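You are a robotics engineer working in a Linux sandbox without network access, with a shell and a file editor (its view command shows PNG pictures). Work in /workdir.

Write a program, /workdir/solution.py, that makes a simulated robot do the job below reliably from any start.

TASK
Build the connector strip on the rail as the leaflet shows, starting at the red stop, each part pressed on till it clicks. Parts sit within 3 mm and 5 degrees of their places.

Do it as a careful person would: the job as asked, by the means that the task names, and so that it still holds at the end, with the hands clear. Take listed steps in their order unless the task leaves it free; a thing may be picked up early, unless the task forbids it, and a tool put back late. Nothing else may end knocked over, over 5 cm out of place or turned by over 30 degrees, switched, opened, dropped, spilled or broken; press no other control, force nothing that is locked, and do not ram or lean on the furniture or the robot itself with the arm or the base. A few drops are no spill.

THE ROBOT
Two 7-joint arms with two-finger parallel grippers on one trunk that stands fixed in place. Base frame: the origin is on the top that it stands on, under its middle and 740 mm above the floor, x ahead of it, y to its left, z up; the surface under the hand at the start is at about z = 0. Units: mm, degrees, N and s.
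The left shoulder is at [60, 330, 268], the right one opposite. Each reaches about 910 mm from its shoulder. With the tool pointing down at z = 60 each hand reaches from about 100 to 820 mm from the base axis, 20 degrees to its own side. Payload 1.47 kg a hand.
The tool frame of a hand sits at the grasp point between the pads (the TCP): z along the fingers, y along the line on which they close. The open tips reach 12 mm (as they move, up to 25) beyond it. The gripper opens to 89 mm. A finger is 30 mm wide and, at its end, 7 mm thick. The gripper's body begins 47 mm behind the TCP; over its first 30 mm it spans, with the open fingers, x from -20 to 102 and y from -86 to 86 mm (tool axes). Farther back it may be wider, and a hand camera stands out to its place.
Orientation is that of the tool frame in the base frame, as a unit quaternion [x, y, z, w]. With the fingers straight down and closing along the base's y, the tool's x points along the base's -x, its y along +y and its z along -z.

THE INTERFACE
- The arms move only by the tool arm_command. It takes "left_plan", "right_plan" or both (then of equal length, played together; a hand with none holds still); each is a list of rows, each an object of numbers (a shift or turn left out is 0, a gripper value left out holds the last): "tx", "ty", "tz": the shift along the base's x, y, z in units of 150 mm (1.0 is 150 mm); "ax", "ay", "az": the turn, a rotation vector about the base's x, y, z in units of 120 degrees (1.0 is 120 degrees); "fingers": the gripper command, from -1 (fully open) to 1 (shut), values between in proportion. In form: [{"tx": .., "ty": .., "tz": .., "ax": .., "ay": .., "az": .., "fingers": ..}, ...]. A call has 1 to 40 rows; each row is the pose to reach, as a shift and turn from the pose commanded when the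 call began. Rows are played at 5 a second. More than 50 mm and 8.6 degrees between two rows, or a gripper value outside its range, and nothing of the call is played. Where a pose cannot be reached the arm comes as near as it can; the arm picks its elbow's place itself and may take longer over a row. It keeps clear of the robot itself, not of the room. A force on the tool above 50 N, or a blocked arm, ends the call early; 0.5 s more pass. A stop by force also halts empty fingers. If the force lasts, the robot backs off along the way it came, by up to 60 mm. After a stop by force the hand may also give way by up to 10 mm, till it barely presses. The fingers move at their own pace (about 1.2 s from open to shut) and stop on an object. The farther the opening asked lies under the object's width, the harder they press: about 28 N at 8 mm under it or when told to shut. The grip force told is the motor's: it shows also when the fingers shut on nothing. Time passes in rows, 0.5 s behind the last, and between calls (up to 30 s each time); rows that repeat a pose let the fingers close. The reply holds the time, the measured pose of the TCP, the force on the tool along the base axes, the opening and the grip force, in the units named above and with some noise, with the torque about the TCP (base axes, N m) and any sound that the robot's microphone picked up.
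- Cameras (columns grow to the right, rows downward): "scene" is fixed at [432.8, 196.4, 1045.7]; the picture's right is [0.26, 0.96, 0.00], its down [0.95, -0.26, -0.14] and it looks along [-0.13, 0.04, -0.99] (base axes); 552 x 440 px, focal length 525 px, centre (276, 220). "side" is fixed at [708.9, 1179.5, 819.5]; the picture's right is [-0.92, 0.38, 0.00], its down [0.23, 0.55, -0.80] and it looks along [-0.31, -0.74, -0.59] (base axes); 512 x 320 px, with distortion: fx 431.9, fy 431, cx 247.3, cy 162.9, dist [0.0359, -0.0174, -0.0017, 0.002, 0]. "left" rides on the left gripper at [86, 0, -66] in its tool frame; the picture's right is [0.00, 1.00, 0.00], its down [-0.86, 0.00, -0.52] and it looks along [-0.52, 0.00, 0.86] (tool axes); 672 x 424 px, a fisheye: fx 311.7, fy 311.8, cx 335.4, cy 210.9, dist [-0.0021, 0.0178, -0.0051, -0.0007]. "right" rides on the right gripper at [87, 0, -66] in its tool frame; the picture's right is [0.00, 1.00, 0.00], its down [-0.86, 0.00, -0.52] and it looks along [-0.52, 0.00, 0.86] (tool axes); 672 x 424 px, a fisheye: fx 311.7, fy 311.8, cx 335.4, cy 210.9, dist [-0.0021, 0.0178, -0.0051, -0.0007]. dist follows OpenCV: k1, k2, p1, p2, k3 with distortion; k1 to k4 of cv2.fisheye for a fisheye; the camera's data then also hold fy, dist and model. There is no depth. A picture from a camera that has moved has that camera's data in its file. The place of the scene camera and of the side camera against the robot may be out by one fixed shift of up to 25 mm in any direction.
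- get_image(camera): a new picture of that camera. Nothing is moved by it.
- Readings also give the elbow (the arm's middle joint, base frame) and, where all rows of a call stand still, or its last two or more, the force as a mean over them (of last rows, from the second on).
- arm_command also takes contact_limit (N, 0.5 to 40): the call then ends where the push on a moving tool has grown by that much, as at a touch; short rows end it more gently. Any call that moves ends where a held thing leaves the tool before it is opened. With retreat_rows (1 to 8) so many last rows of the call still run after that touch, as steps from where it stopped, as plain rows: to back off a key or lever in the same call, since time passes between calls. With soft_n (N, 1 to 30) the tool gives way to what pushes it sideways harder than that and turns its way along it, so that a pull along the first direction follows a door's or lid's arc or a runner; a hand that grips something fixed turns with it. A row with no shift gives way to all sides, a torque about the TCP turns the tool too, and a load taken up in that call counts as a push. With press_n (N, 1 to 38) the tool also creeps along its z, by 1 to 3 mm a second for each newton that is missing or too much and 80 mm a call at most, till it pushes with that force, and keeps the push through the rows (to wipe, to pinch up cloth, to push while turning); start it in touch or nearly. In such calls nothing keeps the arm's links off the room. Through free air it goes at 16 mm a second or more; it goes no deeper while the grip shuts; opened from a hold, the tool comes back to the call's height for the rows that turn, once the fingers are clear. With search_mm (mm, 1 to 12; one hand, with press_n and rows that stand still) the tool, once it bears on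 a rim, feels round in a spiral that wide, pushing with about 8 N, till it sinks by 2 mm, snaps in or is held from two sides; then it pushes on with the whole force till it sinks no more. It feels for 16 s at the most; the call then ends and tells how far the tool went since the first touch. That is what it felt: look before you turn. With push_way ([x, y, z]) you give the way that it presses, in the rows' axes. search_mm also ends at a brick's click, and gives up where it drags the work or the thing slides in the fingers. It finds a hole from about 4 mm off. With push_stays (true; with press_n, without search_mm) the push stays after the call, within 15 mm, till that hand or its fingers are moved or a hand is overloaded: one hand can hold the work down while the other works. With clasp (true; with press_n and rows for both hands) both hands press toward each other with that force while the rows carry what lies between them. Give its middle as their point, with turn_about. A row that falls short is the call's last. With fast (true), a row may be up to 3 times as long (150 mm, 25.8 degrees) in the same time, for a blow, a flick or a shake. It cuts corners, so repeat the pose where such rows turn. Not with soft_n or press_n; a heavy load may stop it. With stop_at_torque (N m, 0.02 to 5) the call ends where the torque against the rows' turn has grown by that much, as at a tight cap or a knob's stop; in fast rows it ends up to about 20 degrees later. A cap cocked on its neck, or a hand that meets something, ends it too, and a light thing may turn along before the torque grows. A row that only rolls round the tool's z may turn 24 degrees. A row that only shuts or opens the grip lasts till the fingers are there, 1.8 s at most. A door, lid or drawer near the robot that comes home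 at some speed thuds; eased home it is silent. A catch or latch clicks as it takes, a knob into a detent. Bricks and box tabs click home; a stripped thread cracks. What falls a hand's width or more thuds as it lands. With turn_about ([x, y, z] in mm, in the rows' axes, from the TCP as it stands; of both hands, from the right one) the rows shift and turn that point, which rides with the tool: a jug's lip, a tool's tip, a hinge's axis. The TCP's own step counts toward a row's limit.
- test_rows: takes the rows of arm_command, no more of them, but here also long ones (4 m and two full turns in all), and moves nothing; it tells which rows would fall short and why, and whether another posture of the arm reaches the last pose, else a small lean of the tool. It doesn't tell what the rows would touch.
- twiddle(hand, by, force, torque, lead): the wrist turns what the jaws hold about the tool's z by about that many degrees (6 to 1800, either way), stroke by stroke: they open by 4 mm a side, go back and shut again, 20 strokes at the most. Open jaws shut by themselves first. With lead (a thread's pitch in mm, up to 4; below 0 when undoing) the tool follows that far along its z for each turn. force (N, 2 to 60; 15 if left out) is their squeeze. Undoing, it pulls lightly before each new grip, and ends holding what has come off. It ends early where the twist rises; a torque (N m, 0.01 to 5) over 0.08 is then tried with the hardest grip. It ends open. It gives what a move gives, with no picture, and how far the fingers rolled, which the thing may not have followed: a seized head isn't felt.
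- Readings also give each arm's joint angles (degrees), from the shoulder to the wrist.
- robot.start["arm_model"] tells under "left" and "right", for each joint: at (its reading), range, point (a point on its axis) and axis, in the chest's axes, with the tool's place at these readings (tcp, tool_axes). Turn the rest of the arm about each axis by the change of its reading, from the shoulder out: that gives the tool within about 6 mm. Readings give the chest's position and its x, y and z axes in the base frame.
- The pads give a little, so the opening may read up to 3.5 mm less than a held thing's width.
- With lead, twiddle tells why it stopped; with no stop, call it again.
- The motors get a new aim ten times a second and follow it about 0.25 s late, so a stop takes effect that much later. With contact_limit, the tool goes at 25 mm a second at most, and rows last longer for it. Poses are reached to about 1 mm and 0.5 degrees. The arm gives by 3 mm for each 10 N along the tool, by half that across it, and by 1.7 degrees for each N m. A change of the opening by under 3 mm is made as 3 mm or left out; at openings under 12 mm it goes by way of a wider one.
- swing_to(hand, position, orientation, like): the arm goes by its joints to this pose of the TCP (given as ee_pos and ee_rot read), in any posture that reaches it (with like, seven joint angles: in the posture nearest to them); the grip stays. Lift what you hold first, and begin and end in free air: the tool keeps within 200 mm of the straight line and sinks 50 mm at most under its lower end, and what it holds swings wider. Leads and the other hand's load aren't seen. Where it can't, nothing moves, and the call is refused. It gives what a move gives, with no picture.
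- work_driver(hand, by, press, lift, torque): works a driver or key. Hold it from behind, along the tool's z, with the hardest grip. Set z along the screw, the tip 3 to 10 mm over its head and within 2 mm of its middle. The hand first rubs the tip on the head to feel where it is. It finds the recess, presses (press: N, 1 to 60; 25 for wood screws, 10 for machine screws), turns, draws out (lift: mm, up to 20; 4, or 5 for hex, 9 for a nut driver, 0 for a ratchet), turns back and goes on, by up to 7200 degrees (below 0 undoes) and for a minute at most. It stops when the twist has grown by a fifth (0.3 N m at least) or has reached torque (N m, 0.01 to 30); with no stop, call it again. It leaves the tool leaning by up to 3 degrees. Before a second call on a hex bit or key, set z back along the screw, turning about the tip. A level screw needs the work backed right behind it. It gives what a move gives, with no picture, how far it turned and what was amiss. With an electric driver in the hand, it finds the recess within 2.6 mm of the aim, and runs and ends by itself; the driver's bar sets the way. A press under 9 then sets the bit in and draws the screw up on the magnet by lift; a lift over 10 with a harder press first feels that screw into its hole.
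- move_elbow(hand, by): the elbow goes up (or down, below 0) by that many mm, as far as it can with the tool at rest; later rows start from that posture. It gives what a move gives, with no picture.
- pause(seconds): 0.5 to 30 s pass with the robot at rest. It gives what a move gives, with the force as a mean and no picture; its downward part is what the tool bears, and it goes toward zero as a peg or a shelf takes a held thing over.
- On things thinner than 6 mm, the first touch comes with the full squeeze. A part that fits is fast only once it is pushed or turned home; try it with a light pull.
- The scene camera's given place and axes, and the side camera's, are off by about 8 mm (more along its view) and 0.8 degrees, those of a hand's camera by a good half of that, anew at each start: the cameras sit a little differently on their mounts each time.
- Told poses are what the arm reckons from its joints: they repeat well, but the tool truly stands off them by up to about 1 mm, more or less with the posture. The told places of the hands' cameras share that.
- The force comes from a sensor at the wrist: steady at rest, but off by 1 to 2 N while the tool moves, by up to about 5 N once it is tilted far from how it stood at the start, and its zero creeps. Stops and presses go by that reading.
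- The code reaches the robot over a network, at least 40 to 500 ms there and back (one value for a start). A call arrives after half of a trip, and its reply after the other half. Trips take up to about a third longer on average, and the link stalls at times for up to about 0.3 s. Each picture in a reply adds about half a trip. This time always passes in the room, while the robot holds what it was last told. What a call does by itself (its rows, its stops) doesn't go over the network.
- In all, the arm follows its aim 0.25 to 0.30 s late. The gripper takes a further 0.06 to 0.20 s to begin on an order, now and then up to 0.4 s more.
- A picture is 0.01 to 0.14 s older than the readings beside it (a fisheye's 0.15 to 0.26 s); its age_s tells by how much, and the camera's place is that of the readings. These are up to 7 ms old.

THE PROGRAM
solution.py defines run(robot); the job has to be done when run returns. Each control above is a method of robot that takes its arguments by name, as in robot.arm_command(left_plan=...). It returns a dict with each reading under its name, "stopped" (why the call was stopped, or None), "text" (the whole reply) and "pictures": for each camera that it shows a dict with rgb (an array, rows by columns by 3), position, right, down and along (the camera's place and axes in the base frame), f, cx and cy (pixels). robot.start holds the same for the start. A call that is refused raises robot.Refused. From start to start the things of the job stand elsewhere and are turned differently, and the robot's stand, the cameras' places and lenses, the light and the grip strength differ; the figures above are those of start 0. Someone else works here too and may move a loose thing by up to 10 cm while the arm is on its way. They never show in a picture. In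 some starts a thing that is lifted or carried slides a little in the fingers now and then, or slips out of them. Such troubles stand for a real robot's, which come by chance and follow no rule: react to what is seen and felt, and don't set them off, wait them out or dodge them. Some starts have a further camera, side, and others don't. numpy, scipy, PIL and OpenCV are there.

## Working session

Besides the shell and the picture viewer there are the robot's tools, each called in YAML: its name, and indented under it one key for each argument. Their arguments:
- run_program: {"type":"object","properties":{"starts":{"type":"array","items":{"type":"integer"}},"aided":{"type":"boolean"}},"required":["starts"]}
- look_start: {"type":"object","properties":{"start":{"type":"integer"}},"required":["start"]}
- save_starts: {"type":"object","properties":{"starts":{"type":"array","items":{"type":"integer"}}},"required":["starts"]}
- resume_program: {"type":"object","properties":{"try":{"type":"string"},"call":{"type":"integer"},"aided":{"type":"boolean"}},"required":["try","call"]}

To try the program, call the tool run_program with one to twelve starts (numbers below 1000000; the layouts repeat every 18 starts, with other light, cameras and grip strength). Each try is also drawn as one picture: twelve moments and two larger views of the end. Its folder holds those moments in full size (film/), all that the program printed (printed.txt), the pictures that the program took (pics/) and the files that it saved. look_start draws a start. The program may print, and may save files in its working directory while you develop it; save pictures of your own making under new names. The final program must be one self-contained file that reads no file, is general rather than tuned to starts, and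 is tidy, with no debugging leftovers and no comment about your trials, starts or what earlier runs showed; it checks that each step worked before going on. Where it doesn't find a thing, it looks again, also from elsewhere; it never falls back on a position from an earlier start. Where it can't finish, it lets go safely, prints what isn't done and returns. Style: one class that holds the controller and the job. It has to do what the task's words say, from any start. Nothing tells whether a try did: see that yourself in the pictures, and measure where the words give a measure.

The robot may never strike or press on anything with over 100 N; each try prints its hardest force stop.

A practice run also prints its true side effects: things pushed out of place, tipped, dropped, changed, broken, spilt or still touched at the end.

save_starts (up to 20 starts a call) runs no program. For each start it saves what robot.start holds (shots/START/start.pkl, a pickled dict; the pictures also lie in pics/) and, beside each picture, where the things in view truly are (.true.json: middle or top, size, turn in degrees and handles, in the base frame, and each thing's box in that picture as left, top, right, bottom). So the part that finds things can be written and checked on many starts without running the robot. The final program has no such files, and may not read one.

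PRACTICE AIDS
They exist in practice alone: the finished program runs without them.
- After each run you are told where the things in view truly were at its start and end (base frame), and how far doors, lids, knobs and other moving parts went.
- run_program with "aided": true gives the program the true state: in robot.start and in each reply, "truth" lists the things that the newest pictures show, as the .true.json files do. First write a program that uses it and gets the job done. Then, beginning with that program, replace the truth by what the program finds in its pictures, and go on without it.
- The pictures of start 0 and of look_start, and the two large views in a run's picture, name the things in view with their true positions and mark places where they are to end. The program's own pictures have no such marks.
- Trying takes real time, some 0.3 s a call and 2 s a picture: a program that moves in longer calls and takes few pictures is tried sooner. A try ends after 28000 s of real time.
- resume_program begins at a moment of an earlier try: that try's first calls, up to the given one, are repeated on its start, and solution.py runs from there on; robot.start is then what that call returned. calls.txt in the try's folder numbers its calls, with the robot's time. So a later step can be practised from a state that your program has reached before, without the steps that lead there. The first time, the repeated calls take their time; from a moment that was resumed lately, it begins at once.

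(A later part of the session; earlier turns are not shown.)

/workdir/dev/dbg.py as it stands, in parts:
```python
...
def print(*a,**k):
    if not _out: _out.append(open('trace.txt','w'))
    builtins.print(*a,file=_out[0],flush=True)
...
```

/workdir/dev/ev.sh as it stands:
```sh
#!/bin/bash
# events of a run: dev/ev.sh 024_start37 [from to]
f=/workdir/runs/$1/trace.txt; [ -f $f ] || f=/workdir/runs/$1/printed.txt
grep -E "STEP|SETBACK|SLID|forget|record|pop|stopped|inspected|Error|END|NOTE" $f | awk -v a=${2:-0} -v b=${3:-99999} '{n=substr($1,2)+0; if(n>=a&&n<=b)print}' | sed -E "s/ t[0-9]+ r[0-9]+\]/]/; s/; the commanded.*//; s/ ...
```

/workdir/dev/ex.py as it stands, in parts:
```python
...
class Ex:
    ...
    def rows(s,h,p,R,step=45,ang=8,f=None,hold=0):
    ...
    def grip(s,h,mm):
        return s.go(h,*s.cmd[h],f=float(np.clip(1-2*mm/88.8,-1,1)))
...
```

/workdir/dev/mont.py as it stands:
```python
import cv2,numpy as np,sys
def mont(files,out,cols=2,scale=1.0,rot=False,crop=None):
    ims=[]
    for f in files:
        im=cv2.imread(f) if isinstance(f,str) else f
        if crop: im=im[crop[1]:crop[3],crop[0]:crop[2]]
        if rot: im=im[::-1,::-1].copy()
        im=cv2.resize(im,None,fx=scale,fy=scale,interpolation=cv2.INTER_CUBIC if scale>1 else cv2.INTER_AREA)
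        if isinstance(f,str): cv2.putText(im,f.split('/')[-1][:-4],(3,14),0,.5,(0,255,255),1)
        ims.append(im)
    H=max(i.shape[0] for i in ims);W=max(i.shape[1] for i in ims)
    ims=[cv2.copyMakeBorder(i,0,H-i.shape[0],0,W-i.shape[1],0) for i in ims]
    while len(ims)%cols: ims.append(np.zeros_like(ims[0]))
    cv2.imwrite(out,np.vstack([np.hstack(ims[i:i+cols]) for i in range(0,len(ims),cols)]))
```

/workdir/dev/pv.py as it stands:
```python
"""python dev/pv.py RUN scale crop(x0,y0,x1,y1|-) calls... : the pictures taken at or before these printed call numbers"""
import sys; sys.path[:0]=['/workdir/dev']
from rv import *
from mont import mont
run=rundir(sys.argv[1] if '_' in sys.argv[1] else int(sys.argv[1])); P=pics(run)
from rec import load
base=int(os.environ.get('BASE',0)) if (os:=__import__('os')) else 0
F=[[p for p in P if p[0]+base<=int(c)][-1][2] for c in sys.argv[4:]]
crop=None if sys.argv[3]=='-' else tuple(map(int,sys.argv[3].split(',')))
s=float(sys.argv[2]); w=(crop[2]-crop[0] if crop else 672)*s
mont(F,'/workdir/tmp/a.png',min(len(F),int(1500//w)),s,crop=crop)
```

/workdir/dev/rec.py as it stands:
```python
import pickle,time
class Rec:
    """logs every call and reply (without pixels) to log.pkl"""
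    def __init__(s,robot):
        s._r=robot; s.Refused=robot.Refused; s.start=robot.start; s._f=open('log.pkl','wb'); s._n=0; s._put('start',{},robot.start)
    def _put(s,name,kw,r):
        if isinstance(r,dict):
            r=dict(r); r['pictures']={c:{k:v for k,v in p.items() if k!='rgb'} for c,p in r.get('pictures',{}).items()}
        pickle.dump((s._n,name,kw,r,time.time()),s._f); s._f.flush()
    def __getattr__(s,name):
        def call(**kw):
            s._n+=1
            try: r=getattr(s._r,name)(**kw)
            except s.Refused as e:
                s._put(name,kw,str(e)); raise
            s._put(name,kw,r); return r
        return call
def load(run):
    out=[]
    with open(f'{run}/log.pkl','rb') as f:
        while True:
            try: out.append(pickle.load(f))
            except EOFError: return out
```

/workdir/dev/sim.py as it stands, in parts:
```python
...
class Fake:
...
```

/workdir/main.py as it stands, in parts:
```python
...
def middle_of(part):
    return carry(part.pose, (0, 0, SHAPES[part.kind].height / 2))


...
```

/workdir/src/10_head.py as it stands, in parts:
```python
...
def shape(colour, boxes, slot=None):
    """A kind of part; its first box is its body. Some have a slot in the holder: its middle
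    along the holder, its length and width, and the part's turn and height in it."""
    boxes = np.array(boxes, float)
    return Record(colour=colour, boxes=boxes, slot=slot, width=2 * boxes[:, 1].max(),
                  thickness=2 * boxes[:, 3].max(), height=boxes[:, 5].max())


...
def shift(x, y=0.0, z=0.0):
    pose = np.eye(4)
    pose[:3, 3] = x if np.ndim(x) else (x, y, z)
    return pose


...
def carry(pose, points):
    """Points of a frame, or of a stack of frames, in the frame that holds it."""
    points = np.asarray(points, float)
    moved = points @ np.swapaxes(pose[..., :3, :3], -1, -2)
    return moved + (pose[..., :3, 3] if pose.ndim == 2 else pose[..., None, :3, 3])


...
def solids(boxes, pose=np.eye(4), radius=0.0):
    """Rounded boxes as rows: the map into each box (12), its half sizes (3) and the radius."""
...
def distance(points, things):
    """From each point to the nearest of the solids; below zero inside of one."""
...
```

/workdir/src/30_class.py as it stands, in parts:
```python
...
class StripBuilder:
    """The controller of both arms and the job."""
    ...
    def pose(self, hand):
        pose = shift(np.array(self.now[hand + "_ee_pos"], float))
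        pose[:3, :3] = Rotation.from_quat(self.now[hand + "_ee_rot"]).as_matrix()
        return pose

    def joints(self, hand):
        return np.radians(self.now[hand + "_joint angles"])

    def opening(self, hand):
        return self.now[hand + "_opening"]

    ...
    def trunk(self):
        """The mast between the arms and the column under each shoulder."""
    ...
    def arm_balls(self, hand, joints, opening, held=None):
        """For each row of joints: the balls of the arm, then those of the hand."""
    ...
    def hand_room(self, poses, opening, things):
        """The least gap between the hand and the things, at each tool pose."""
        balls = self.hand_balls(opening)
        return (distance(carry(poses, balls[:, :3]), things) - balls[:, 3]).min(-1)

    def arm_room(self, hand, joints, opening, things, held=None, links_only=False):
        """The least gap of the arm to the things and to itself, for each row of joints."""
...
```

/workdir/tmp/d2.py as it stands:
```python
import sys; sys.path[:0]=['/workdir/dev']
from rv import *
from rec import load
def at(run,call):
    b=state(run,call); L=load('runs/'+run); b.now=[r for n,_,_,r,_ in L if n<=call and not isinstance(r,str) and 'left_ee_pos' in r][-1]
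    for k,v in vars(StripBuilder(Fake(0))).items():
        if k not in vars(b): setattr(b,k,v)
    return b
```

View /workdir/tmp/a.png

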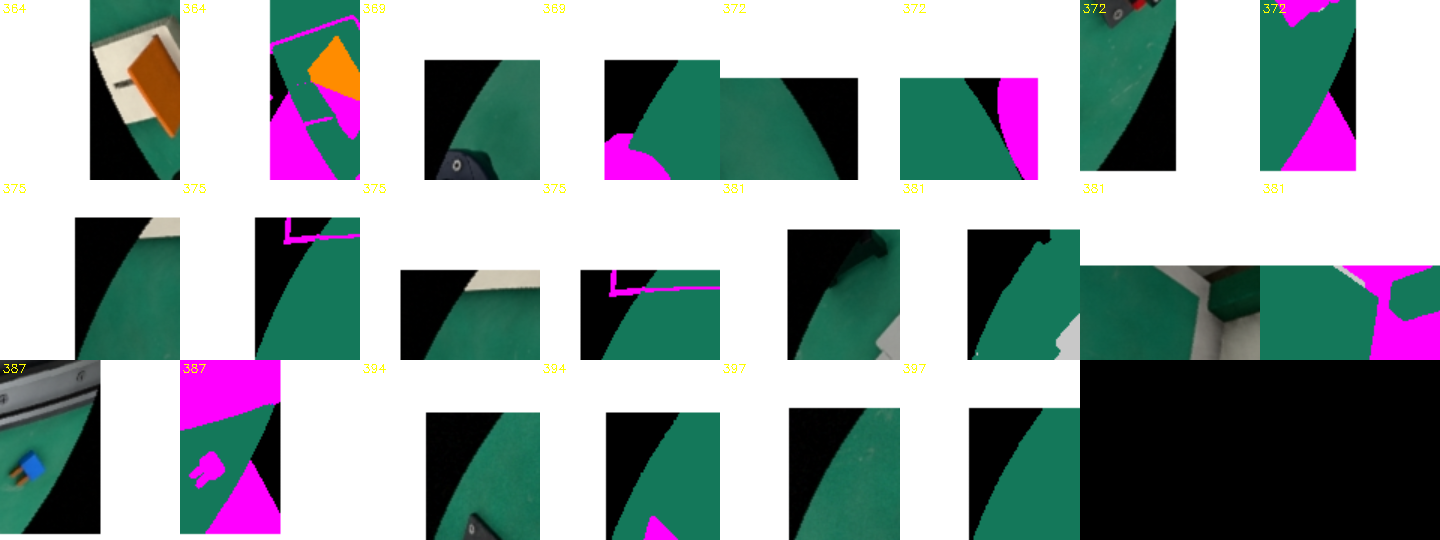

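```bash
cd /workdir; awk '/^\[63 /,/^\[113 /' runs/027_start82/trace.txt | cut -c1-170; awk '/^\[776 /,/^\[805 /' runs/027_start82/trace.txt | cut -c1-210; dev/ev.sh 027_start87 745 | head -24; python dev/pv.py 027_start82 0.7 - 108 780 788 795; cp tmp/a.png tmp/a1.png;  python dev/pv.py 027_start87 0.7 - 821 850; python - <<'E'
import cv2,numpy as np
a=cv2.imread('/workdir/tmp/a1.png');b=cv2.imread('/workdir/tmp/a.png'); a[297:297+b.shape[0],470:470+b.shape[1]]=b[:a.shape[0]-297,:a.shape[1]-470]; cv2.imwrite('/workdir/tmp/a.png',a)
E
```

```text
[63 t123 r136]    record end clamp [  7. 144.   6.] mark 0.80 reach 150
[63 t123 r136] NOTE inspect marker tag [135.  48.   6.] mark 0.92
[63 t123 r165] STEP 0 end clamp lay right 0>0 [  7. 144.   6.] [281. -75.   6.]
[68 t171 r203] STEP 0 end clamp stand left 30>60 [334.  55.   6.] [529. 244.   0.]
[101 t262 r299] 6 calibrated left [-3.2  5.9 -4.8] rv[ 0.1  0.2 -0. ] rail [208.6 145.1   0.1] rv[  -0.   -0. -135.]
   fit001 err [ 1.3 -0.  -0.1] was [ 3.2 -0.  -1.3] fit_resting end clamp d [-1.9 -0.   1.2] rv [-0.   0.2 -0. ] sup 0.98
   fit002 err [-65.7  -0.   16.9] was [-65.7  -0.   16.9] fit_resting end clamp d [-0. -0.  0.] rv [ 0. -0. -0.] sup 0.00
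[108 t273 r310]    forget measure_loose end clamp [335.  53.   6.]
[108 t273 r311] SETBACK the part is not where it was
[113 t284 r320]    record end clamp [318. 119.   6.] mark 0.85 reach 328
[776 t1466 r1515] SETBACK slipped on purpose
[780 t1471 r1521]    record phase terminal [160. 273.   8.] mark 0.91 reach 351
[780 t1471 r1521] STEP 3 phase terminal stand right 30>60 [160. 273.   8.] [325. 305.   0.]
   fit053 err [ 0.7 -0.5  0.2] was [-0.9 -0.5  1. ] fit_resting phase terminal d [ 1.6 -0.  -0.8] rv [-0.  -0.7 -0. ] sup 0.98
   fit054 err [ 0.7 -0.5 -0.3] was [ 0.7 -0.5  0.2] fit_resting phase terminal d [-0.   0.  -0.5] rv [-0.   0.1 -0. ] sup 0.99
[799 t1510 r1555] arm_command ["left hand out of reach, approached as far as the arm can: row 1 (row 1: the arm would meet the robot's body; s"]
[799 t1510 r1555] SETBACK the fingers touched something on their way down
[800 t1511 r1556] arm_command ["left hand out of reach, approached as far as the arm can: row 1 (row 1: the arm would meet the robot's body; s"]
[801 t1513 r1557] STEP 3 phase terminal stand right 30>60 [162. 274.   8.] [275. 315.   0.]
[801 t1513 r1585] SETBACK the left arm cannot get out of the way
[802 t1541 r1601] arm_command ["stopped in row 1 (left hand): the arm was blocked (arm near the robot's body); the commanded pose is now the m"]
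[803 t1542 r1602] STEP 3 phase terminal stand right 30>60 [162. 274.   8.] [318. 328.   0.]
[803 t1542 r1606] SETBACK the left arm cannot get out of the way
[804 t1548 r1609] arm_command ["left hand out of reach, approached as far as the arm can: row 7 (row 7: the arm would meet the robot's body; s"]
[805 t1549 r1610] STEP 3 phase terminal stand right 30>60 [162. 274.   8.] [325. 305.   0.]
[745] record partition plate [172 328 31] mark 0.90 reach 150
[745] NOTE rescue partition plate [172 328 31] up [-0 0 -1]
[771] record partition plate [414 47 2] mark 0.98 reach 329
[771] NOTE inspect end clamp [191 383 6] mark 0.73
[785] inspected fit067 end clamp [188.7 383.4 4.6] up [0.03 1 0.02] mark 0.69 err [-0.3 -0.6 -1.4]
[786] record end clamp [189 383 6] mark 0.69 reach 150
[786] STEP 4 partition plate lay right 0>0 [414 47 2] [385 22 2]
[807] STEP 4 partition plate stand right 45>45 [383 52 2] [269 66 3]
[821] SETBACK something lies at the part's next place
[837] record partition plate [404 110 2] mark 0.97 reach 322
[837] STEP 4 partition plate stand right 45>45 [404 110 2] [269 66 3]
[850] SETBACK something lies at the part's next place
[866] record partition plate [347 63 2] mark 0.96 reach 333
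[866] STEP 4 partition plate stand left 15>75 [347 63 2] [269 66 3]
[898] SETBACK something lies at the part's next place
[898] END 4
```

View /workdir/tmp/a.png

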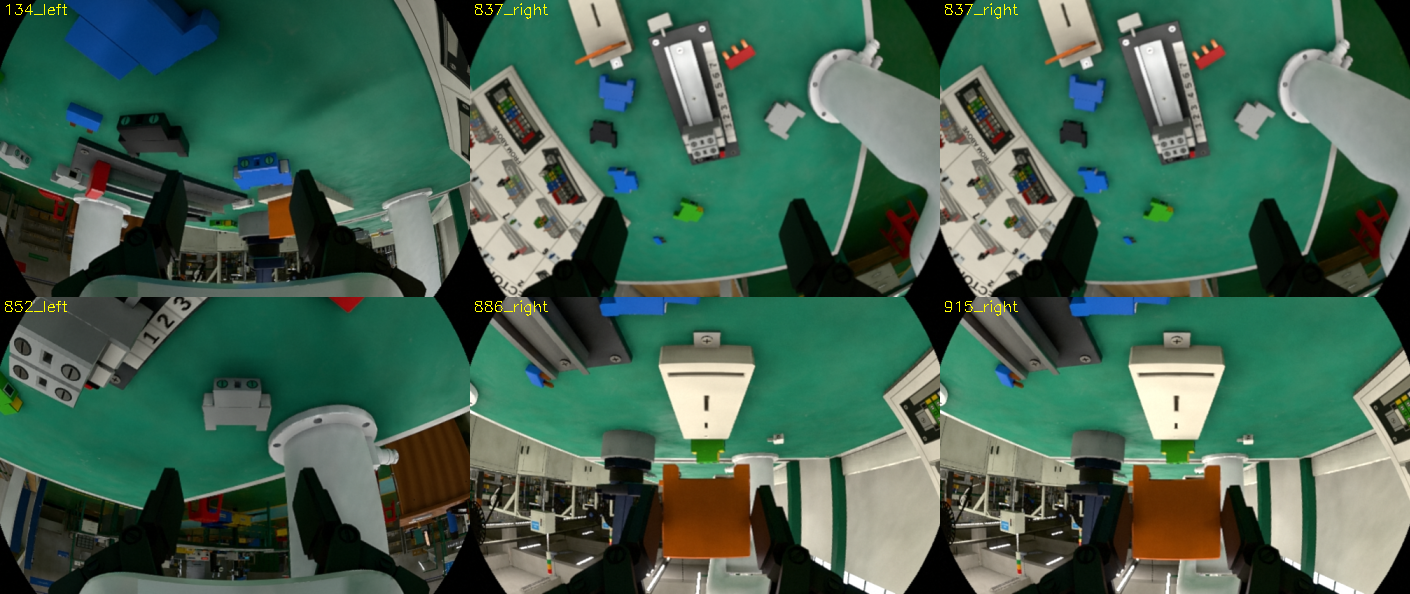

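```bash
cd /workdir; cat > tmp/e4.py <<'E'
import sys; sys.path[:0]=['/workdir/tmp']
from d2 import *
np.set_printoptions(precision=1,suppress=True,linewidth=170)
b=at('027_start87',821)
for p in b.loose: print(p.kind,middle_of(p).round(),'%.2f'%p.mark,p.reach)
o=pickle.load(open('runs/027_start87/state_807.pkl','rb'))['options'][0].put
b0=at('027_start87',807)
for bb in (b0,b):
  for p in bb.loose:
    poses=np.array([shift(o.away*s)@o.place@o.grip.tool for s in (0,.1,.25,.5,1)])
    r=b.hand_room(poses,o.grip.width+GAPE,solids(SHAPES[p.kind].boxes,p.pose)).min()
    if r<15: print(p.kind,r,o.spare)
L=load('runs/027_start82')
for n,name,kw,r,_ in L:
    if 788<=n<=805:
        if isinstance(r,str): print(n,name,r[:200]); continue
        if name=='get_image': continue
        b=at('027_start82',n); h='left'
        B=b.arm_balls(h,b.joints(h),b.opening(h))[0]
        T=b.trunk(); g=np.array([distance(B[:,:3],T[i:i+1])-B[:,3] for i in range(len(T))]); g[:,:3]=999
        i,j=np.unravel_index(g.argmin(),g.shape)
        print(n,name,r['left_ee_pos'],r['left_joint angles'],'sol',i,'ball',j,'gap %.1f'%g.min(),'self %.1f'%b.arm_room(h,b.joints(h),b.opening(h),solids([(9e3,9e3,0,0,0,0)]))[0],r['left_wrist_force'],re.findall('short by[^)]*',r['text']))
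E
python tmp/e4.py
```

```text
marker tag [ 196. -182.    5.] 0.93 267.3866485008424
neutral terminal [571. 434.   7.] 0.92 400.73929338247416
blue bridge [158. 177.   8.] 0.84 150.0
neutral terminal [310. 146.   8.] 0.82 150.0
earth terminal [129. -78.  26.] 0.74 150.0
earth terminal [448. 384.   7.] 0.79 261.43804985027685
red bridge [386. 170.   4.] 0.82 150.0
end clamp [189. 383.   6.] 0.69 150.0
neutral terminal 6.347293853759766 6
red bridge -2.5972728729248047 6
neutral terminal 6.347293853759766 6
red bridge -2.5972728729248047 6
788 swing_to [-32.4, 966.5, 334.5] [-107.7, 12.2, 4.0, 96.0, 29.4, 47.0, -35.1] sol 4 ball 3 gap 71.1 self 92.6 [0.2, 0.2, 0.6] []
789 swing_to [402.3, 922.5, 313.4] [-72.9, 14.3, 16.4, 107.4, 57.1, 8.5, -68.6] sol 4 ball 3 gap 70.8 self 95.4 [-0.1, -1.0, 0.1] []
790 swing_to [586.6, 612.5, 227.2] [-38.8, 16.6, 29.6, 118.4, 84.8, -29.8, -102.8] sol 4 ball 3 gap 70.4 self 98.4 [-0.6, -0.6, 0.0] []
791 swing_to [451.9, 320.1, 179.8] [-1.4, 18.0, 38.9, 129.8, 113.1, -66.5, -137.1] sol 4 ball 3 gap 70.1 self 96.4 [-0.6, -0.5, 0.1] []
792 swing_to [161.6, 244.1, 99.1] [-11.0, 38.8, 88.5, 153.2, 139.3, -69.6, -148.3] sol 4 ball 54 gap 33.4 self 26.6 [-0.4, -0.5, 0.8] []
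793 pause [161.8, 243.8, 99.2] [-11.0, 38.9, 88.4, 153.1, 139.3, -69.6, -148.4] sol 4 ball 54 gap 33.6 self 27.1 [-0.7, -0.2, 0.6] []
795 arm_command [162.5, 258.6, 64.9] [-6.7, 40.4, 80.4, 156.3, 133.2, -64.6, -145.5] sol 4 ball 54 gap 24.0 self 34.4 [-0.9, 0.0, 0.8] []
796 pause [162.5, 258.6, 65.0] [-6.6, 40.4, 80.4, 156.3, 133.2, -64.6, -145.5] sol 4 ball 54 gap 24.0 self 34.4 [-0.7, 0.1, 0.6] []
798 arm_command [162.4, 258.8, 64.0] [-6.3, 40.5, 80.0, 156.3, 133.0, -64.5, -145.3] sol 4 ball 54 gap 23.9 self 34.3 [-0.9, -0.1, 0.7] []
799 arm_command [162.4, 258.7, 64.1] [-6.3, 40.5, 80.1, 156.4, 133.0, -64.5, -145.3] sol 4 ball 54 gap 23.4 self 33.9 [-0.9, -0.1, 0.6] ['short by 5.0 mm and 0.0 degrees']
800 arm_command [162.4, 258.6, 65.0] [-6.6, 40.4, 80.4, 156.3, 133.2, -64.6, -145.5] sol 4 ball 54 gap 24.0 self 34.4 [-1.0, -0.2, 0.6] ['short by 8.0 mm and 0.0 degrees']
801 arm_command [162.4, 258.6, 64.9] [-5.8, 40.3, 80.0, 156.3, 133.2, -64.7, -144.9] sol 4 ball 54 gap 18.5 self 34.4 [-0.8, -0.2, 0.4] []
802 arm_command [161.9, 258.6, 64.8] [-6.2, 41.7, 80.7, 156.6, 132.4, -65.6, -143.6] sol 4 ball 54 gap 18.0 self 32.7 [-0.8, -0.3, 0.6] []
803 arm_command [162.0, 258.6, 64.9] [-6.3, 41.7, 80.7, 156.6, 132.4, -65.6, -143.7] sol 4 ball 54 gap 18.0 self 32.7 [-0.9, 0.0, 0.7] []
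804 arm_command [162.2, 258.2, 124.4] [-20.4, 39.9, 98.3, 155.1, 141.8, -74.3, -150.5] sol 4 ball 54 gap 18.0 self 2.4 [-0.8, 0.0, 0.5] ['short by 6.0 mm and 0.0 degrees']
805 arm_command [162.2, 258.2, 124.3] [-20.3, 39.8, 98.2, 155.1, 141.8, -74.3, -150.5] sol 4 ball 54 gap 17.9 self 2.5 [-0.8, 0.0, 0.7] []
```

```bash
cd /workdir; cat > tmp/e5.py <<'E'
import sys; sys.path[:0]=['/workdir/tmp']
from d2 import *
import glob
np.set_printoptions(precision=0,suppress=True,linewidth=170)
b=StripBuilder(Fake(0)); rows=[]
for run in sorted(glob.glob('runs/02[3-7]*')):
    L=load(run)
    b=StripBuilder(type('R',(),{'start':L[0][3]})); T=b.trunk()
    for n,name,kw,r,_ in L:
        if isinstance(r,str) or name not in('arm_command','swing_to'): continue
        h=kw.get('hand') or list(kw)[0].split('_')[0]; b.now=r; P=b.pose(h)
        if np.hypot(*(P[:2,3]-b.arms[h].shoulder[:2]))>260 : continue
        ax=carry(P,[(0,0,z) for z in (0,-30,-60,-90,-120,-150,-180)]); col=solids([(0,0,0,0,0,268)],shift(*b.arms[h].shoulder[:2]))
        d=distance(ax,col); cam=distance(carry(P,[(86,0,-66)]),col)[0]
        rows.append((d.min(),run[5:],n,d,cam,"robot's body" in r['text'],b.opening(h),np.degrees(b.joints(h))))
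rows.sort(key=lambda r:r[0]); seen=set()
for r in rows:
    key=(r[1],r[2]//25,r[5])
    if key in seen or (len(seen)>22 and not r[5]): continue
    seen.add(key); print('%.0f'%r[0],r[1],r[2],r[3],'cam %.0f'%r[4],'BAD' if r[5] else '','%.0f'%r[6],r[7])
E
python tmp/e5.py
```

```text
112 025_start54 2306 [112. 124. 142. 164. 187. 213. 239.] cam 209  89 [114. -30. -41. 142.  -7. 148. 124.]
112 025_start59 2244 [112. 134. 158. 184. 211. 239. 267.] cam 146  88 [ 68. -43.  22. 141. -16. 128. -68.]
113 026_start72 1225 [113. 137. 163. 189. 215. 242. 270.] cam 213  89 [ 55.   5. -30. 148.  11.  97. -34.]
113 025_start59 2253 [113. 135. 159. 185. 212. 240. 268.] cam 147  88 [ 68. -43.  22. 141. -16. 128. -68.]
115 026_start44 3839 [115. 131. 148. 164. 181. 198. 215.] cam 212  62 [ -2. -31.   1. 166.   5.  79. -56.]
116 025_start59 565 [116. 122. 128. 135. 142. 152. 167.] cam 213  34 [  85.  -25.  -35.  157.  159.  -64. -134.]
116 026_start44 5059 [116. 132. 149. 166. 183. 202. 224.] cam 141  62 [  -2.  -39.   -3.  159.    2.   94. -122.]
118 027_start77 365 [118. 143. 167. 192. 216. 241. 265.] cam 185  89 [ 26. -30. -71. 150. -13.  97. -78.]
118 026_start44 11698 [118. 136. 154. 171. 189. 207. 228.] cam 224  54 [  8. -41. -33. 159. -13.  94.  -3.]
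119 027_start77 381 [119. 127. 138. 150. 165. 181. 198.] cam 201  89 [146. -27.   5. 170. -19.  77.  94.]
119 026_start44 9146 [119. 130. 140. 152. 164. 176. 191.] cam 217  54 [ 40. -48.  -2. 169. -12.  86.  52.]
120 027_start77 1139 [120. 144. 168. 192. 216. 240. 264.] cam 219  89 [-13.   2. -60. 154.  -1.  79.  53.]
122 024_start37 565 [122. 143. 165. 189. 214. 239. 265.] cam 140  65 [-16.  70. -84. 145.  42. 121. 136.]
122 026_start44 8736 [122. 135. 149. 165. 182. 199. 217.] cam 202  54 [-36. -23.  -1. 166.  17.  80. -98.]
123 026_start55 801 [123. 143. 166. 190. 215. 240. 265.] cam 141  66 [-16.  70. -83. 144.  42. 121. 136.]
123 026_start72 614 [123. 137. 153. 169. 187. 205. 224.] cam 201  62 [  80.  -19.    2.  165.   16.   77. -101.]
123 026_start63 584 [123. 132. 147. 165. 186. 209. 233.] cam 222  46 [ 25.   6.   5. 155.  23.  92. -58.]
124 026_start44 5524 [124. 139. 158. 178. 199. 221. 243.] cam 102  62 [-50.  -1.  -1. 158.  18.  79. 155.]
124 026_start44 6198 [124. 139. 155. 172. 190. 208. 227.] cam 201  62 [ -38.  -20.   -2.  164.   14.   79. -100.]
124 025_start43 1389 [124. 131. 143. 160. 180. 203. 227.] cam 207  89 [ 92.  -4. -27. 154. -26. 111.  38.]
124 027_start82 802 [124. 134. 145. 156. 169. 181. 194.] cam 209 BAD 89 [  -6.   42.   81.  157.  132.  -66. -144.]
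125 027_start82 803 [125. 134. 145. 157. 169. 181. 194.] cam 209  89 [  -6.   42.   81.  157.  132.  -66. -144.]
125 027_start84 964 [125. 148. 173. 198. 224. 250. 276.] cam 181  89 [-15.  -4.  44. 147.  -8.  99. -76.]
125 027_start82 799 [125. 135. 145. 157. 169. 181. 194.] cam 209 BAD 66 [  -6.   40.   80.  156.  133.  -64. -145.]
128 026_start50 907 [163. 149. 138. 131. 128. 131. 138.] cam 158 BAD 68 [  18.   61.  -56.  171. -107.  -93.  -47.]
130 026_start50 873 [164. 150. 139. 132. 130. 132. 140.] cam 157 BAD 68 [  19.   63.  -56.  170. -107.  -94.  -48.]
132 026_start50 835 [164. 150. 140. 133. 132. 135. 142.] cam 159 BAD 68 [ -51.   30.   -3.  163. -134.  -49.  -11.]
154 026_start60 1252 [159. 154. 154. 158. 166. 178. 192.] cam 156 BAD 64 [ -47.   35.   -7.  151. -140.  -58.   -8.]
155 026_start60 1280 [160. 155. 155. 159. 167. 178. 193.] cam 157 BAD 64 [ -47.   35.   -7.  150. -140.  -58.   -7.]
```

```bash
cd /workdir; for s in 84 77 83; do echo == $s; dev/ev.sh 027_start$s 100 | grep -vE "record|STEP . [a-z ]* (lay|stand|seat)|slipped on purpose" | head -48 | cut -c1-118; done
```

```text
== 84
[152] forget notice end clamp [145 -83 6]
[153] NOTE drop end clamp [197 263 115]
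[159] NOTE inspect end clamp [142 -82 6] mark 0.73
[172] inspected fit010 end clamp [142.4 -81.3 4.9] up [ 0.02 -1 -0.01] mark 0.83 err [-0.6 0.7 -1.1]
[299] NOTE drop phase [194 238 119]
[305] NOTE inspect phase [ 69 222 7] mark 0.76
[321] inspected fit021 phase [ 70 222.8 6.9] up [-0.01 1 -0.01] mark 0.86 err [-1 0.8 -1.1]
[322] NOTE inspect phase [101 164 8] mark 0.75
[336] inspected fit022 phase [101.2 164.2 7.5] up [-0 1 0.02] mark 0.83 err [-0.8 1.2 -0.5]
[468] NOTE inspect end clamp [303 195 6] mark 0.70
[480] inspected fit034 end clamp [301.9 196.2 4.9] up [-0.01 1 0.01] mark 0.83 err [-1.1 1.2 -1.1]
[497] NOTE drop phase [195 225 112]
[502] NOTE search_rail ['phase']
[526] inspected fit039 phase [220.5 228.1 44.6] up [-0.49 -0.31 0.81] mark 0.62 err [ 0.5 -0.9 0.6]
[537] forget measure_loose phase [220 228 45]
[537] SETBACK the part is not where it was
[542] NOTE search_rail ['phase']
[566] inspected fit042 phase [202.5 212.3 -11.1] up [-0.92 -0.4 -0.04] mark 0.32 err [-17.5 -16.7 -55.1]
[567] NOTE inspect phase [194 235 46] mark 0.00
[582] inspected fit044 phase [235.3 232.2 26.4] up [ 0.05 -0.34 0.94] mark 0.46 err [ 15.3 3.2 -17.6]
[642] NOTE inspect phase [242 230 25] mark 0.57
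[655] inspected fit045 phase [230.4 219.6 45.2] up [0.75 0.05 0.66] mark 0.28 err [10.4 -9.4 1.2]
[656] NOTE inspect marker tag [227 205 15] mark 0.49
[668] inspected fit046 phase [219.4 221.5 43.4] up [-0.46 -0.01 0.89] mark 0.45 err [ 0.4 -0.5 0.4]
[669] NOTE inspect marker tag [268 176 15] mark 0.31
[682] inspected fit047 phase [219.2 222.1 43 ] up [-0.46 0.01 0.89] mark 0.40 err [ 0.2 0.1 -0 ]
[683] NOTE inspect marker tag [348 767 5] mark 0.39
[698] inspected fit048 phase [340.7 776.5 1.1] up [ 0.59 0.37 -0.72] mark 0.33 err [204.7 334.5 -6.9]
[703] NOTE search_rail ['phase']
[720] inspected fit050 phase [219.6 221.8 43.5] up [ 0.46 -0.01 0.89] mark 0.60 err [ 0.6 -0.2 0.5]
[721] NOTE inspect blue bridge [160 39 4] mark 0.75
[734] inspected fit051 blue bridge [161 38.7 3.7] up [ 0.02 -1 -0.02] mark 0.86 err [ 1 -0.3 -0.3]
[746] forget measure_loose phase [220 222 44]
[746] SETBACK the part is not where it was
[751] NOTE search_rail ['phase']
[775] inspected fit054 phase [217 224.6 36.1] up [-0.91 0.05 -0.42] mark 0.43 err [-2 2.6 -6.9]
[776] NOTE inspect marker tag [230 202 5] mark 0.60
[788] inspected fit055 phase [219.7 221.6 43 ] up [ 0.44 -0.01 0.9 ] mark 0.40 err [ 0.7 -0.4 -0 ]
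[789] NOTE inspect phase [194 235 46] mark 0.00
[802] inspected fit057 phase [232.2 217 31.3] up [0.42 0.49 0.77] mark 0.32 err [ 13.2 -5 -11.7]
[860] NOTE inspect phase [237 228 27] mark 0.62
[872] inspected fit058 phase [219.8 222.1 43.4] up [-0.48 -0 0.88] mark 0.45 err [0.8 0.1 0.4]
[873] NOTE inspect marker tag [147 160 6] mark 0.33
[889] NOTE inspect marker tag [246 769 6] mark 0.20
[911] inspected fit059 phase [239.3 782.1 -13.2] up [-0.01 -0.35 -0.94] mark 0.35 err [103.3 340.1 -21.2]
[912] NOTE inspect phase [146 775 8] mark 0.09
[924] inspected fit060 phase [146.7 781.2 -10.4] up [0.94 0.33 0.11] mark 0.31 err [ 10.7 339.2 -18.4]
[930] NOTE search_rail ['phase']
== 77
[149] NOTE drop end clamp [197 238 101]
[154] NOTE inspect phase [ 11 131 7] mark 0.75
[168] inspected fit008 phase [ 11.5 132.7 6 ] up [-0.01 1 0 ] mark 0.88 err [ 0.5 -1.3 -2 ]
[169] NOTE inspect end clamp [244 292 6] mark 0.76
[182] inspected fit009 end clamp [244.3 292.2 9.4] up [-0.06 -0.97 -0.25] mark 0.70 err [ 0.3 -0.8 -2.6]
[307] NOTE drop phase [185 239 101]
[313] forget notice earth [138 234 26]
[313] NOTE search_rail ['earth']
[337] inspected fit022 earth [ 83.8 247.5 5.7] up [-0.25 -0.88 -0.4 ] mark 0.52 err [-5.2 5.5 -2.3]
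[338] NOTE inspect earth [ 84 251 7] mark 0.63
[367] inspected fit023 earth [ 88.9 242 6.3] up [ 0.01 -1 -0.02] mark 0.72 err [-0.1 0 -1.7]
[368] NOTE inspect phase [116 206 8] mark 0.85
[382] inspected fit024 phase [121.7 211 16.3] up [-0.01 -0.92 0.39] mark 0.84 err [ 0.7 0 -0.7]
[383] NOTE rescue earth [ 89 242 8] up [ 0 -1 -0]
[511] NOTE drop phase [190 234 106]
[641] NOTE inspect end clamp [308 505 6] mark 0.72
[653] inspected fit046 end clamp [307.7 506.3 5 ] up [-0.01 1 -0.01] mark 0.79 err [-0.3 0.3 -1 ]
[716] NOTE drop partition plate [192 196 110]
[721] NOTE inspect earth [ 82 240 7] mark 0.69
[744] inspected fit053 earth [ 81.1 242.2 6.5] up [-0.02 -1 -0.02] mark 0.68 err [ 0.1 0.2 -1.5]
[745] NOTE inspect partition plate [115 208 2] mark 0.86
[760] inspected fit054 partition plate [118.2 213.1 9.9] up [-0 -0.96 0.29] mark 0.91 err [ 0.2 0.1 -1.1]
[761] NOTE rescue earth [ 81 242 8] up [-0 -1 -0]
[898] NOTE drop neutral [183 207 105]
[903] NOTE search_rail ['neutral']
[927] inspected fit068 neutral [ 58 198.1 27.4] up [-0.86 0 -0.5 ] mark 0.84 err [ 0 1.1 -0.6]
[928] NOTE rescue neutral [ 58 198 28] up [-0.86 0 -0.5 ]
[1077] NOTE drop neutral [193 170 115]
[1082] NOTE search_rail ['neutral']
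[1106] inspected fit082 neutral [ 77.2 119.2 7.6] up [-0.03 1 -0 ] mark 0.82 err [ 0.2 0.2 -0.4]
[1107] NOTE inspect red bridge [261 192 4] mark 0.73
[1122] inspected fit083 red bridge [261.1 192.6 3.7] up [-0 1 -0.02] mark 0.89 err [ 0.1 0.6 -0.3]
[1123] NOTE inspect blue bridge [90 71 4] mark 0.74
[1143] inspected fit084 blue bridge [89.6 73.7 3.6] up [ 0.03 -1 -0.01] mark 0.84 err [ 0.6 0.7 -0.4]
[1291] NOTE rescue earth [ 81 242 8] up [-0 -1 -0]
[1384] NOTE drop earth [210 141 115]
[1389] NOTE inspect earth [357 65 7] mark 0.73
[1402] inspected fit106 earth [356 65.3 6.1] up [-0.01 1 0.02] mark 0.71 err [-0 -0.7 -1.9]
[1403] NOTE inspect red bridge [265 187 14] mark 0.69
[1416] inspected fit107 red bridge [261.2 190.8 2.6] up [ 0.02 -1 -0.07] mark 0.83 err [ 0.2 -1.2 -1.4]
[1424] forget measure_loose earth [354 65 8]
[1424] SETBACK the part is not where it was
[1429] NOTE inspect earth [356 65 7] mark 0.80
[1441] inspected fit110 earth [356.2 64.8 5.6] up [ 0 1 -0.01] mark 0.77 err [ 0.2 -1.2 -2.4]
[1489] END 8
== 83
[115] NOTE drop end clamp [184 -65 105]
[120] NOTE inspect end clamp [ 37 -170 6] mark 0.76
[138] inspected fit007 end clamp [ 34.6 -170.3 5.3] up [-0.01 1 0.01] mark 0.75 err [-0.4 -1.3 -0.7]
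[223] NOTE inspect end clamp [334 94 6] mark 0.75
[237] inspected fit015 end clamp [335.6 93.2 3.8] up [-0 1 -0] mark 0.82 err [-0.4 -1.8 -2.2]
[265] NOTE inspect end clamp [335 95 6] mark 0.76
[278] inspected fit018 end clamp [335.5 93 4.1] up [-0.03 1 0 ] mark 0.74 err [-0.5 -2 -1.9]
[297] NOTE drop phase [205 -67 110]
[324] NOTE inspect phase [379 -68 25] mark 0.70
[337] inspected fit024 phase [378.6 -68.2 25.1] up [-0.01 -0 1 ] mark 0.83 err [-1.4 -1.2 -0.9]
[394] NOTE drop phase [194 -80 99]
[399] NOTE search_rail ['phase']
[419] inspected fit032 phase [298.9 -31.6 42.8] up [ 0.13 -0.9 0.41] mark 0.33 err [-26.1 -11.6 27.8]
[420] NOTE inspect phase [329 -23 8] mark 0.67
[433] inspected fit033 phase [324.6 -22.2 13.7] up [-0.01 -0.94 0.35] mark 0.81 err [-0.4 -2.2 -1.3]
[434] NOTE inspect neutral [292 -60 7] mark 0.96
[445] inspected fit034 neutral [292.2 -58.8 6 ] up [-0.01 1 0.02] mark 0.83 err [-0.8 -1.8 -2 ]
[446] NOTE rescue neutral [292 -59 8] up [-0 1 0]
[475] NOTE inspect end clamp [336 91 6] mark 0.72
[488] inspected fit037 end clamp [335.4 93.1 3.6] up [ 0.03 -1 0.01] mark 0.79 err [-0.6 -1.9 -2.4]
[519] forget measure_loose phase [325 -22 16]
[519] SETBACK the part is not where it was
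[616] NOTE drop phase [181 -79 102]
[621] NOTE inspect end clamp [333 93 6] mark 0.71
[633] inspected fit049 end clamp [336 94.3 4.3] up [-0 1 -0] mark 0.71 err [ 0 -0.7 -1.7]
[634] NOTE rescue phase [ 128 -203 26] up [ 0 -0 -1]
[743] NOTE inspect red bridge [ 276 -138 4] mark 0.75
[755] inspected fit059 red bridge [ 276.9 -137.5 3.3] up [-0 -1 0.02] mark 0.89 err [-0.1 -1.5 -0.7]
[839] NOTE drop neutral [ 189 -103 95]
[848] SETBACK something lies in the way of the fingers
[913] NOTE rescue neutral [ 78 -59 8] up [0 1 0]
[1085] NOTE drop earth [ 194 -140 97]
[1090] NOTE inspect end clamp [333 92 6] mark 0.69
[1102] inspected fit088 end clamp [336.1 94.5 4.3] up [ 0.01 -1 -0.01] mark 0.70 err [ 0.1 -0.5 -1.7]
[1103] NOTE inspect earth [ 187 -165 8] mark 0.74
[1116] inspected fit090 earth [ 187.6 -171.3 32.8] up [-0 1 -0.01] mark 0.80 err [-0.4 0.7 -2.2]
[1245] NOTE drop earth [ 193 -172 94]
[1298] NOTE inspect end clamp [336 93 6] mark 0.73
[1311] inspected fit107 end clamp [336 94.5 5 ] up [-0 1 -0.01] mark 0.73 err [-0 -0.5 -1 ]
[1409] NOTE drop end clamp [ 207 -185 108]
[1414] NOTE search_rail ['end clamp']
[1438] inspected fit119 end clamp [ 258.9 -122.6 80.1] up [-0.65 -0.35 0.67] mark 0.30 err [63.9 -6.6 35.1]
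[1439] NOTE inspect end clamp [ 330 -183 6] mark 0.58
[1451] inspected fit120 end clamp [ 327.5 -184.5 13.9] up [ 0.38 0.91 -0.18] mark 0.68 err [-1.5 -1.5 -2.1]
[1521] END 9
```

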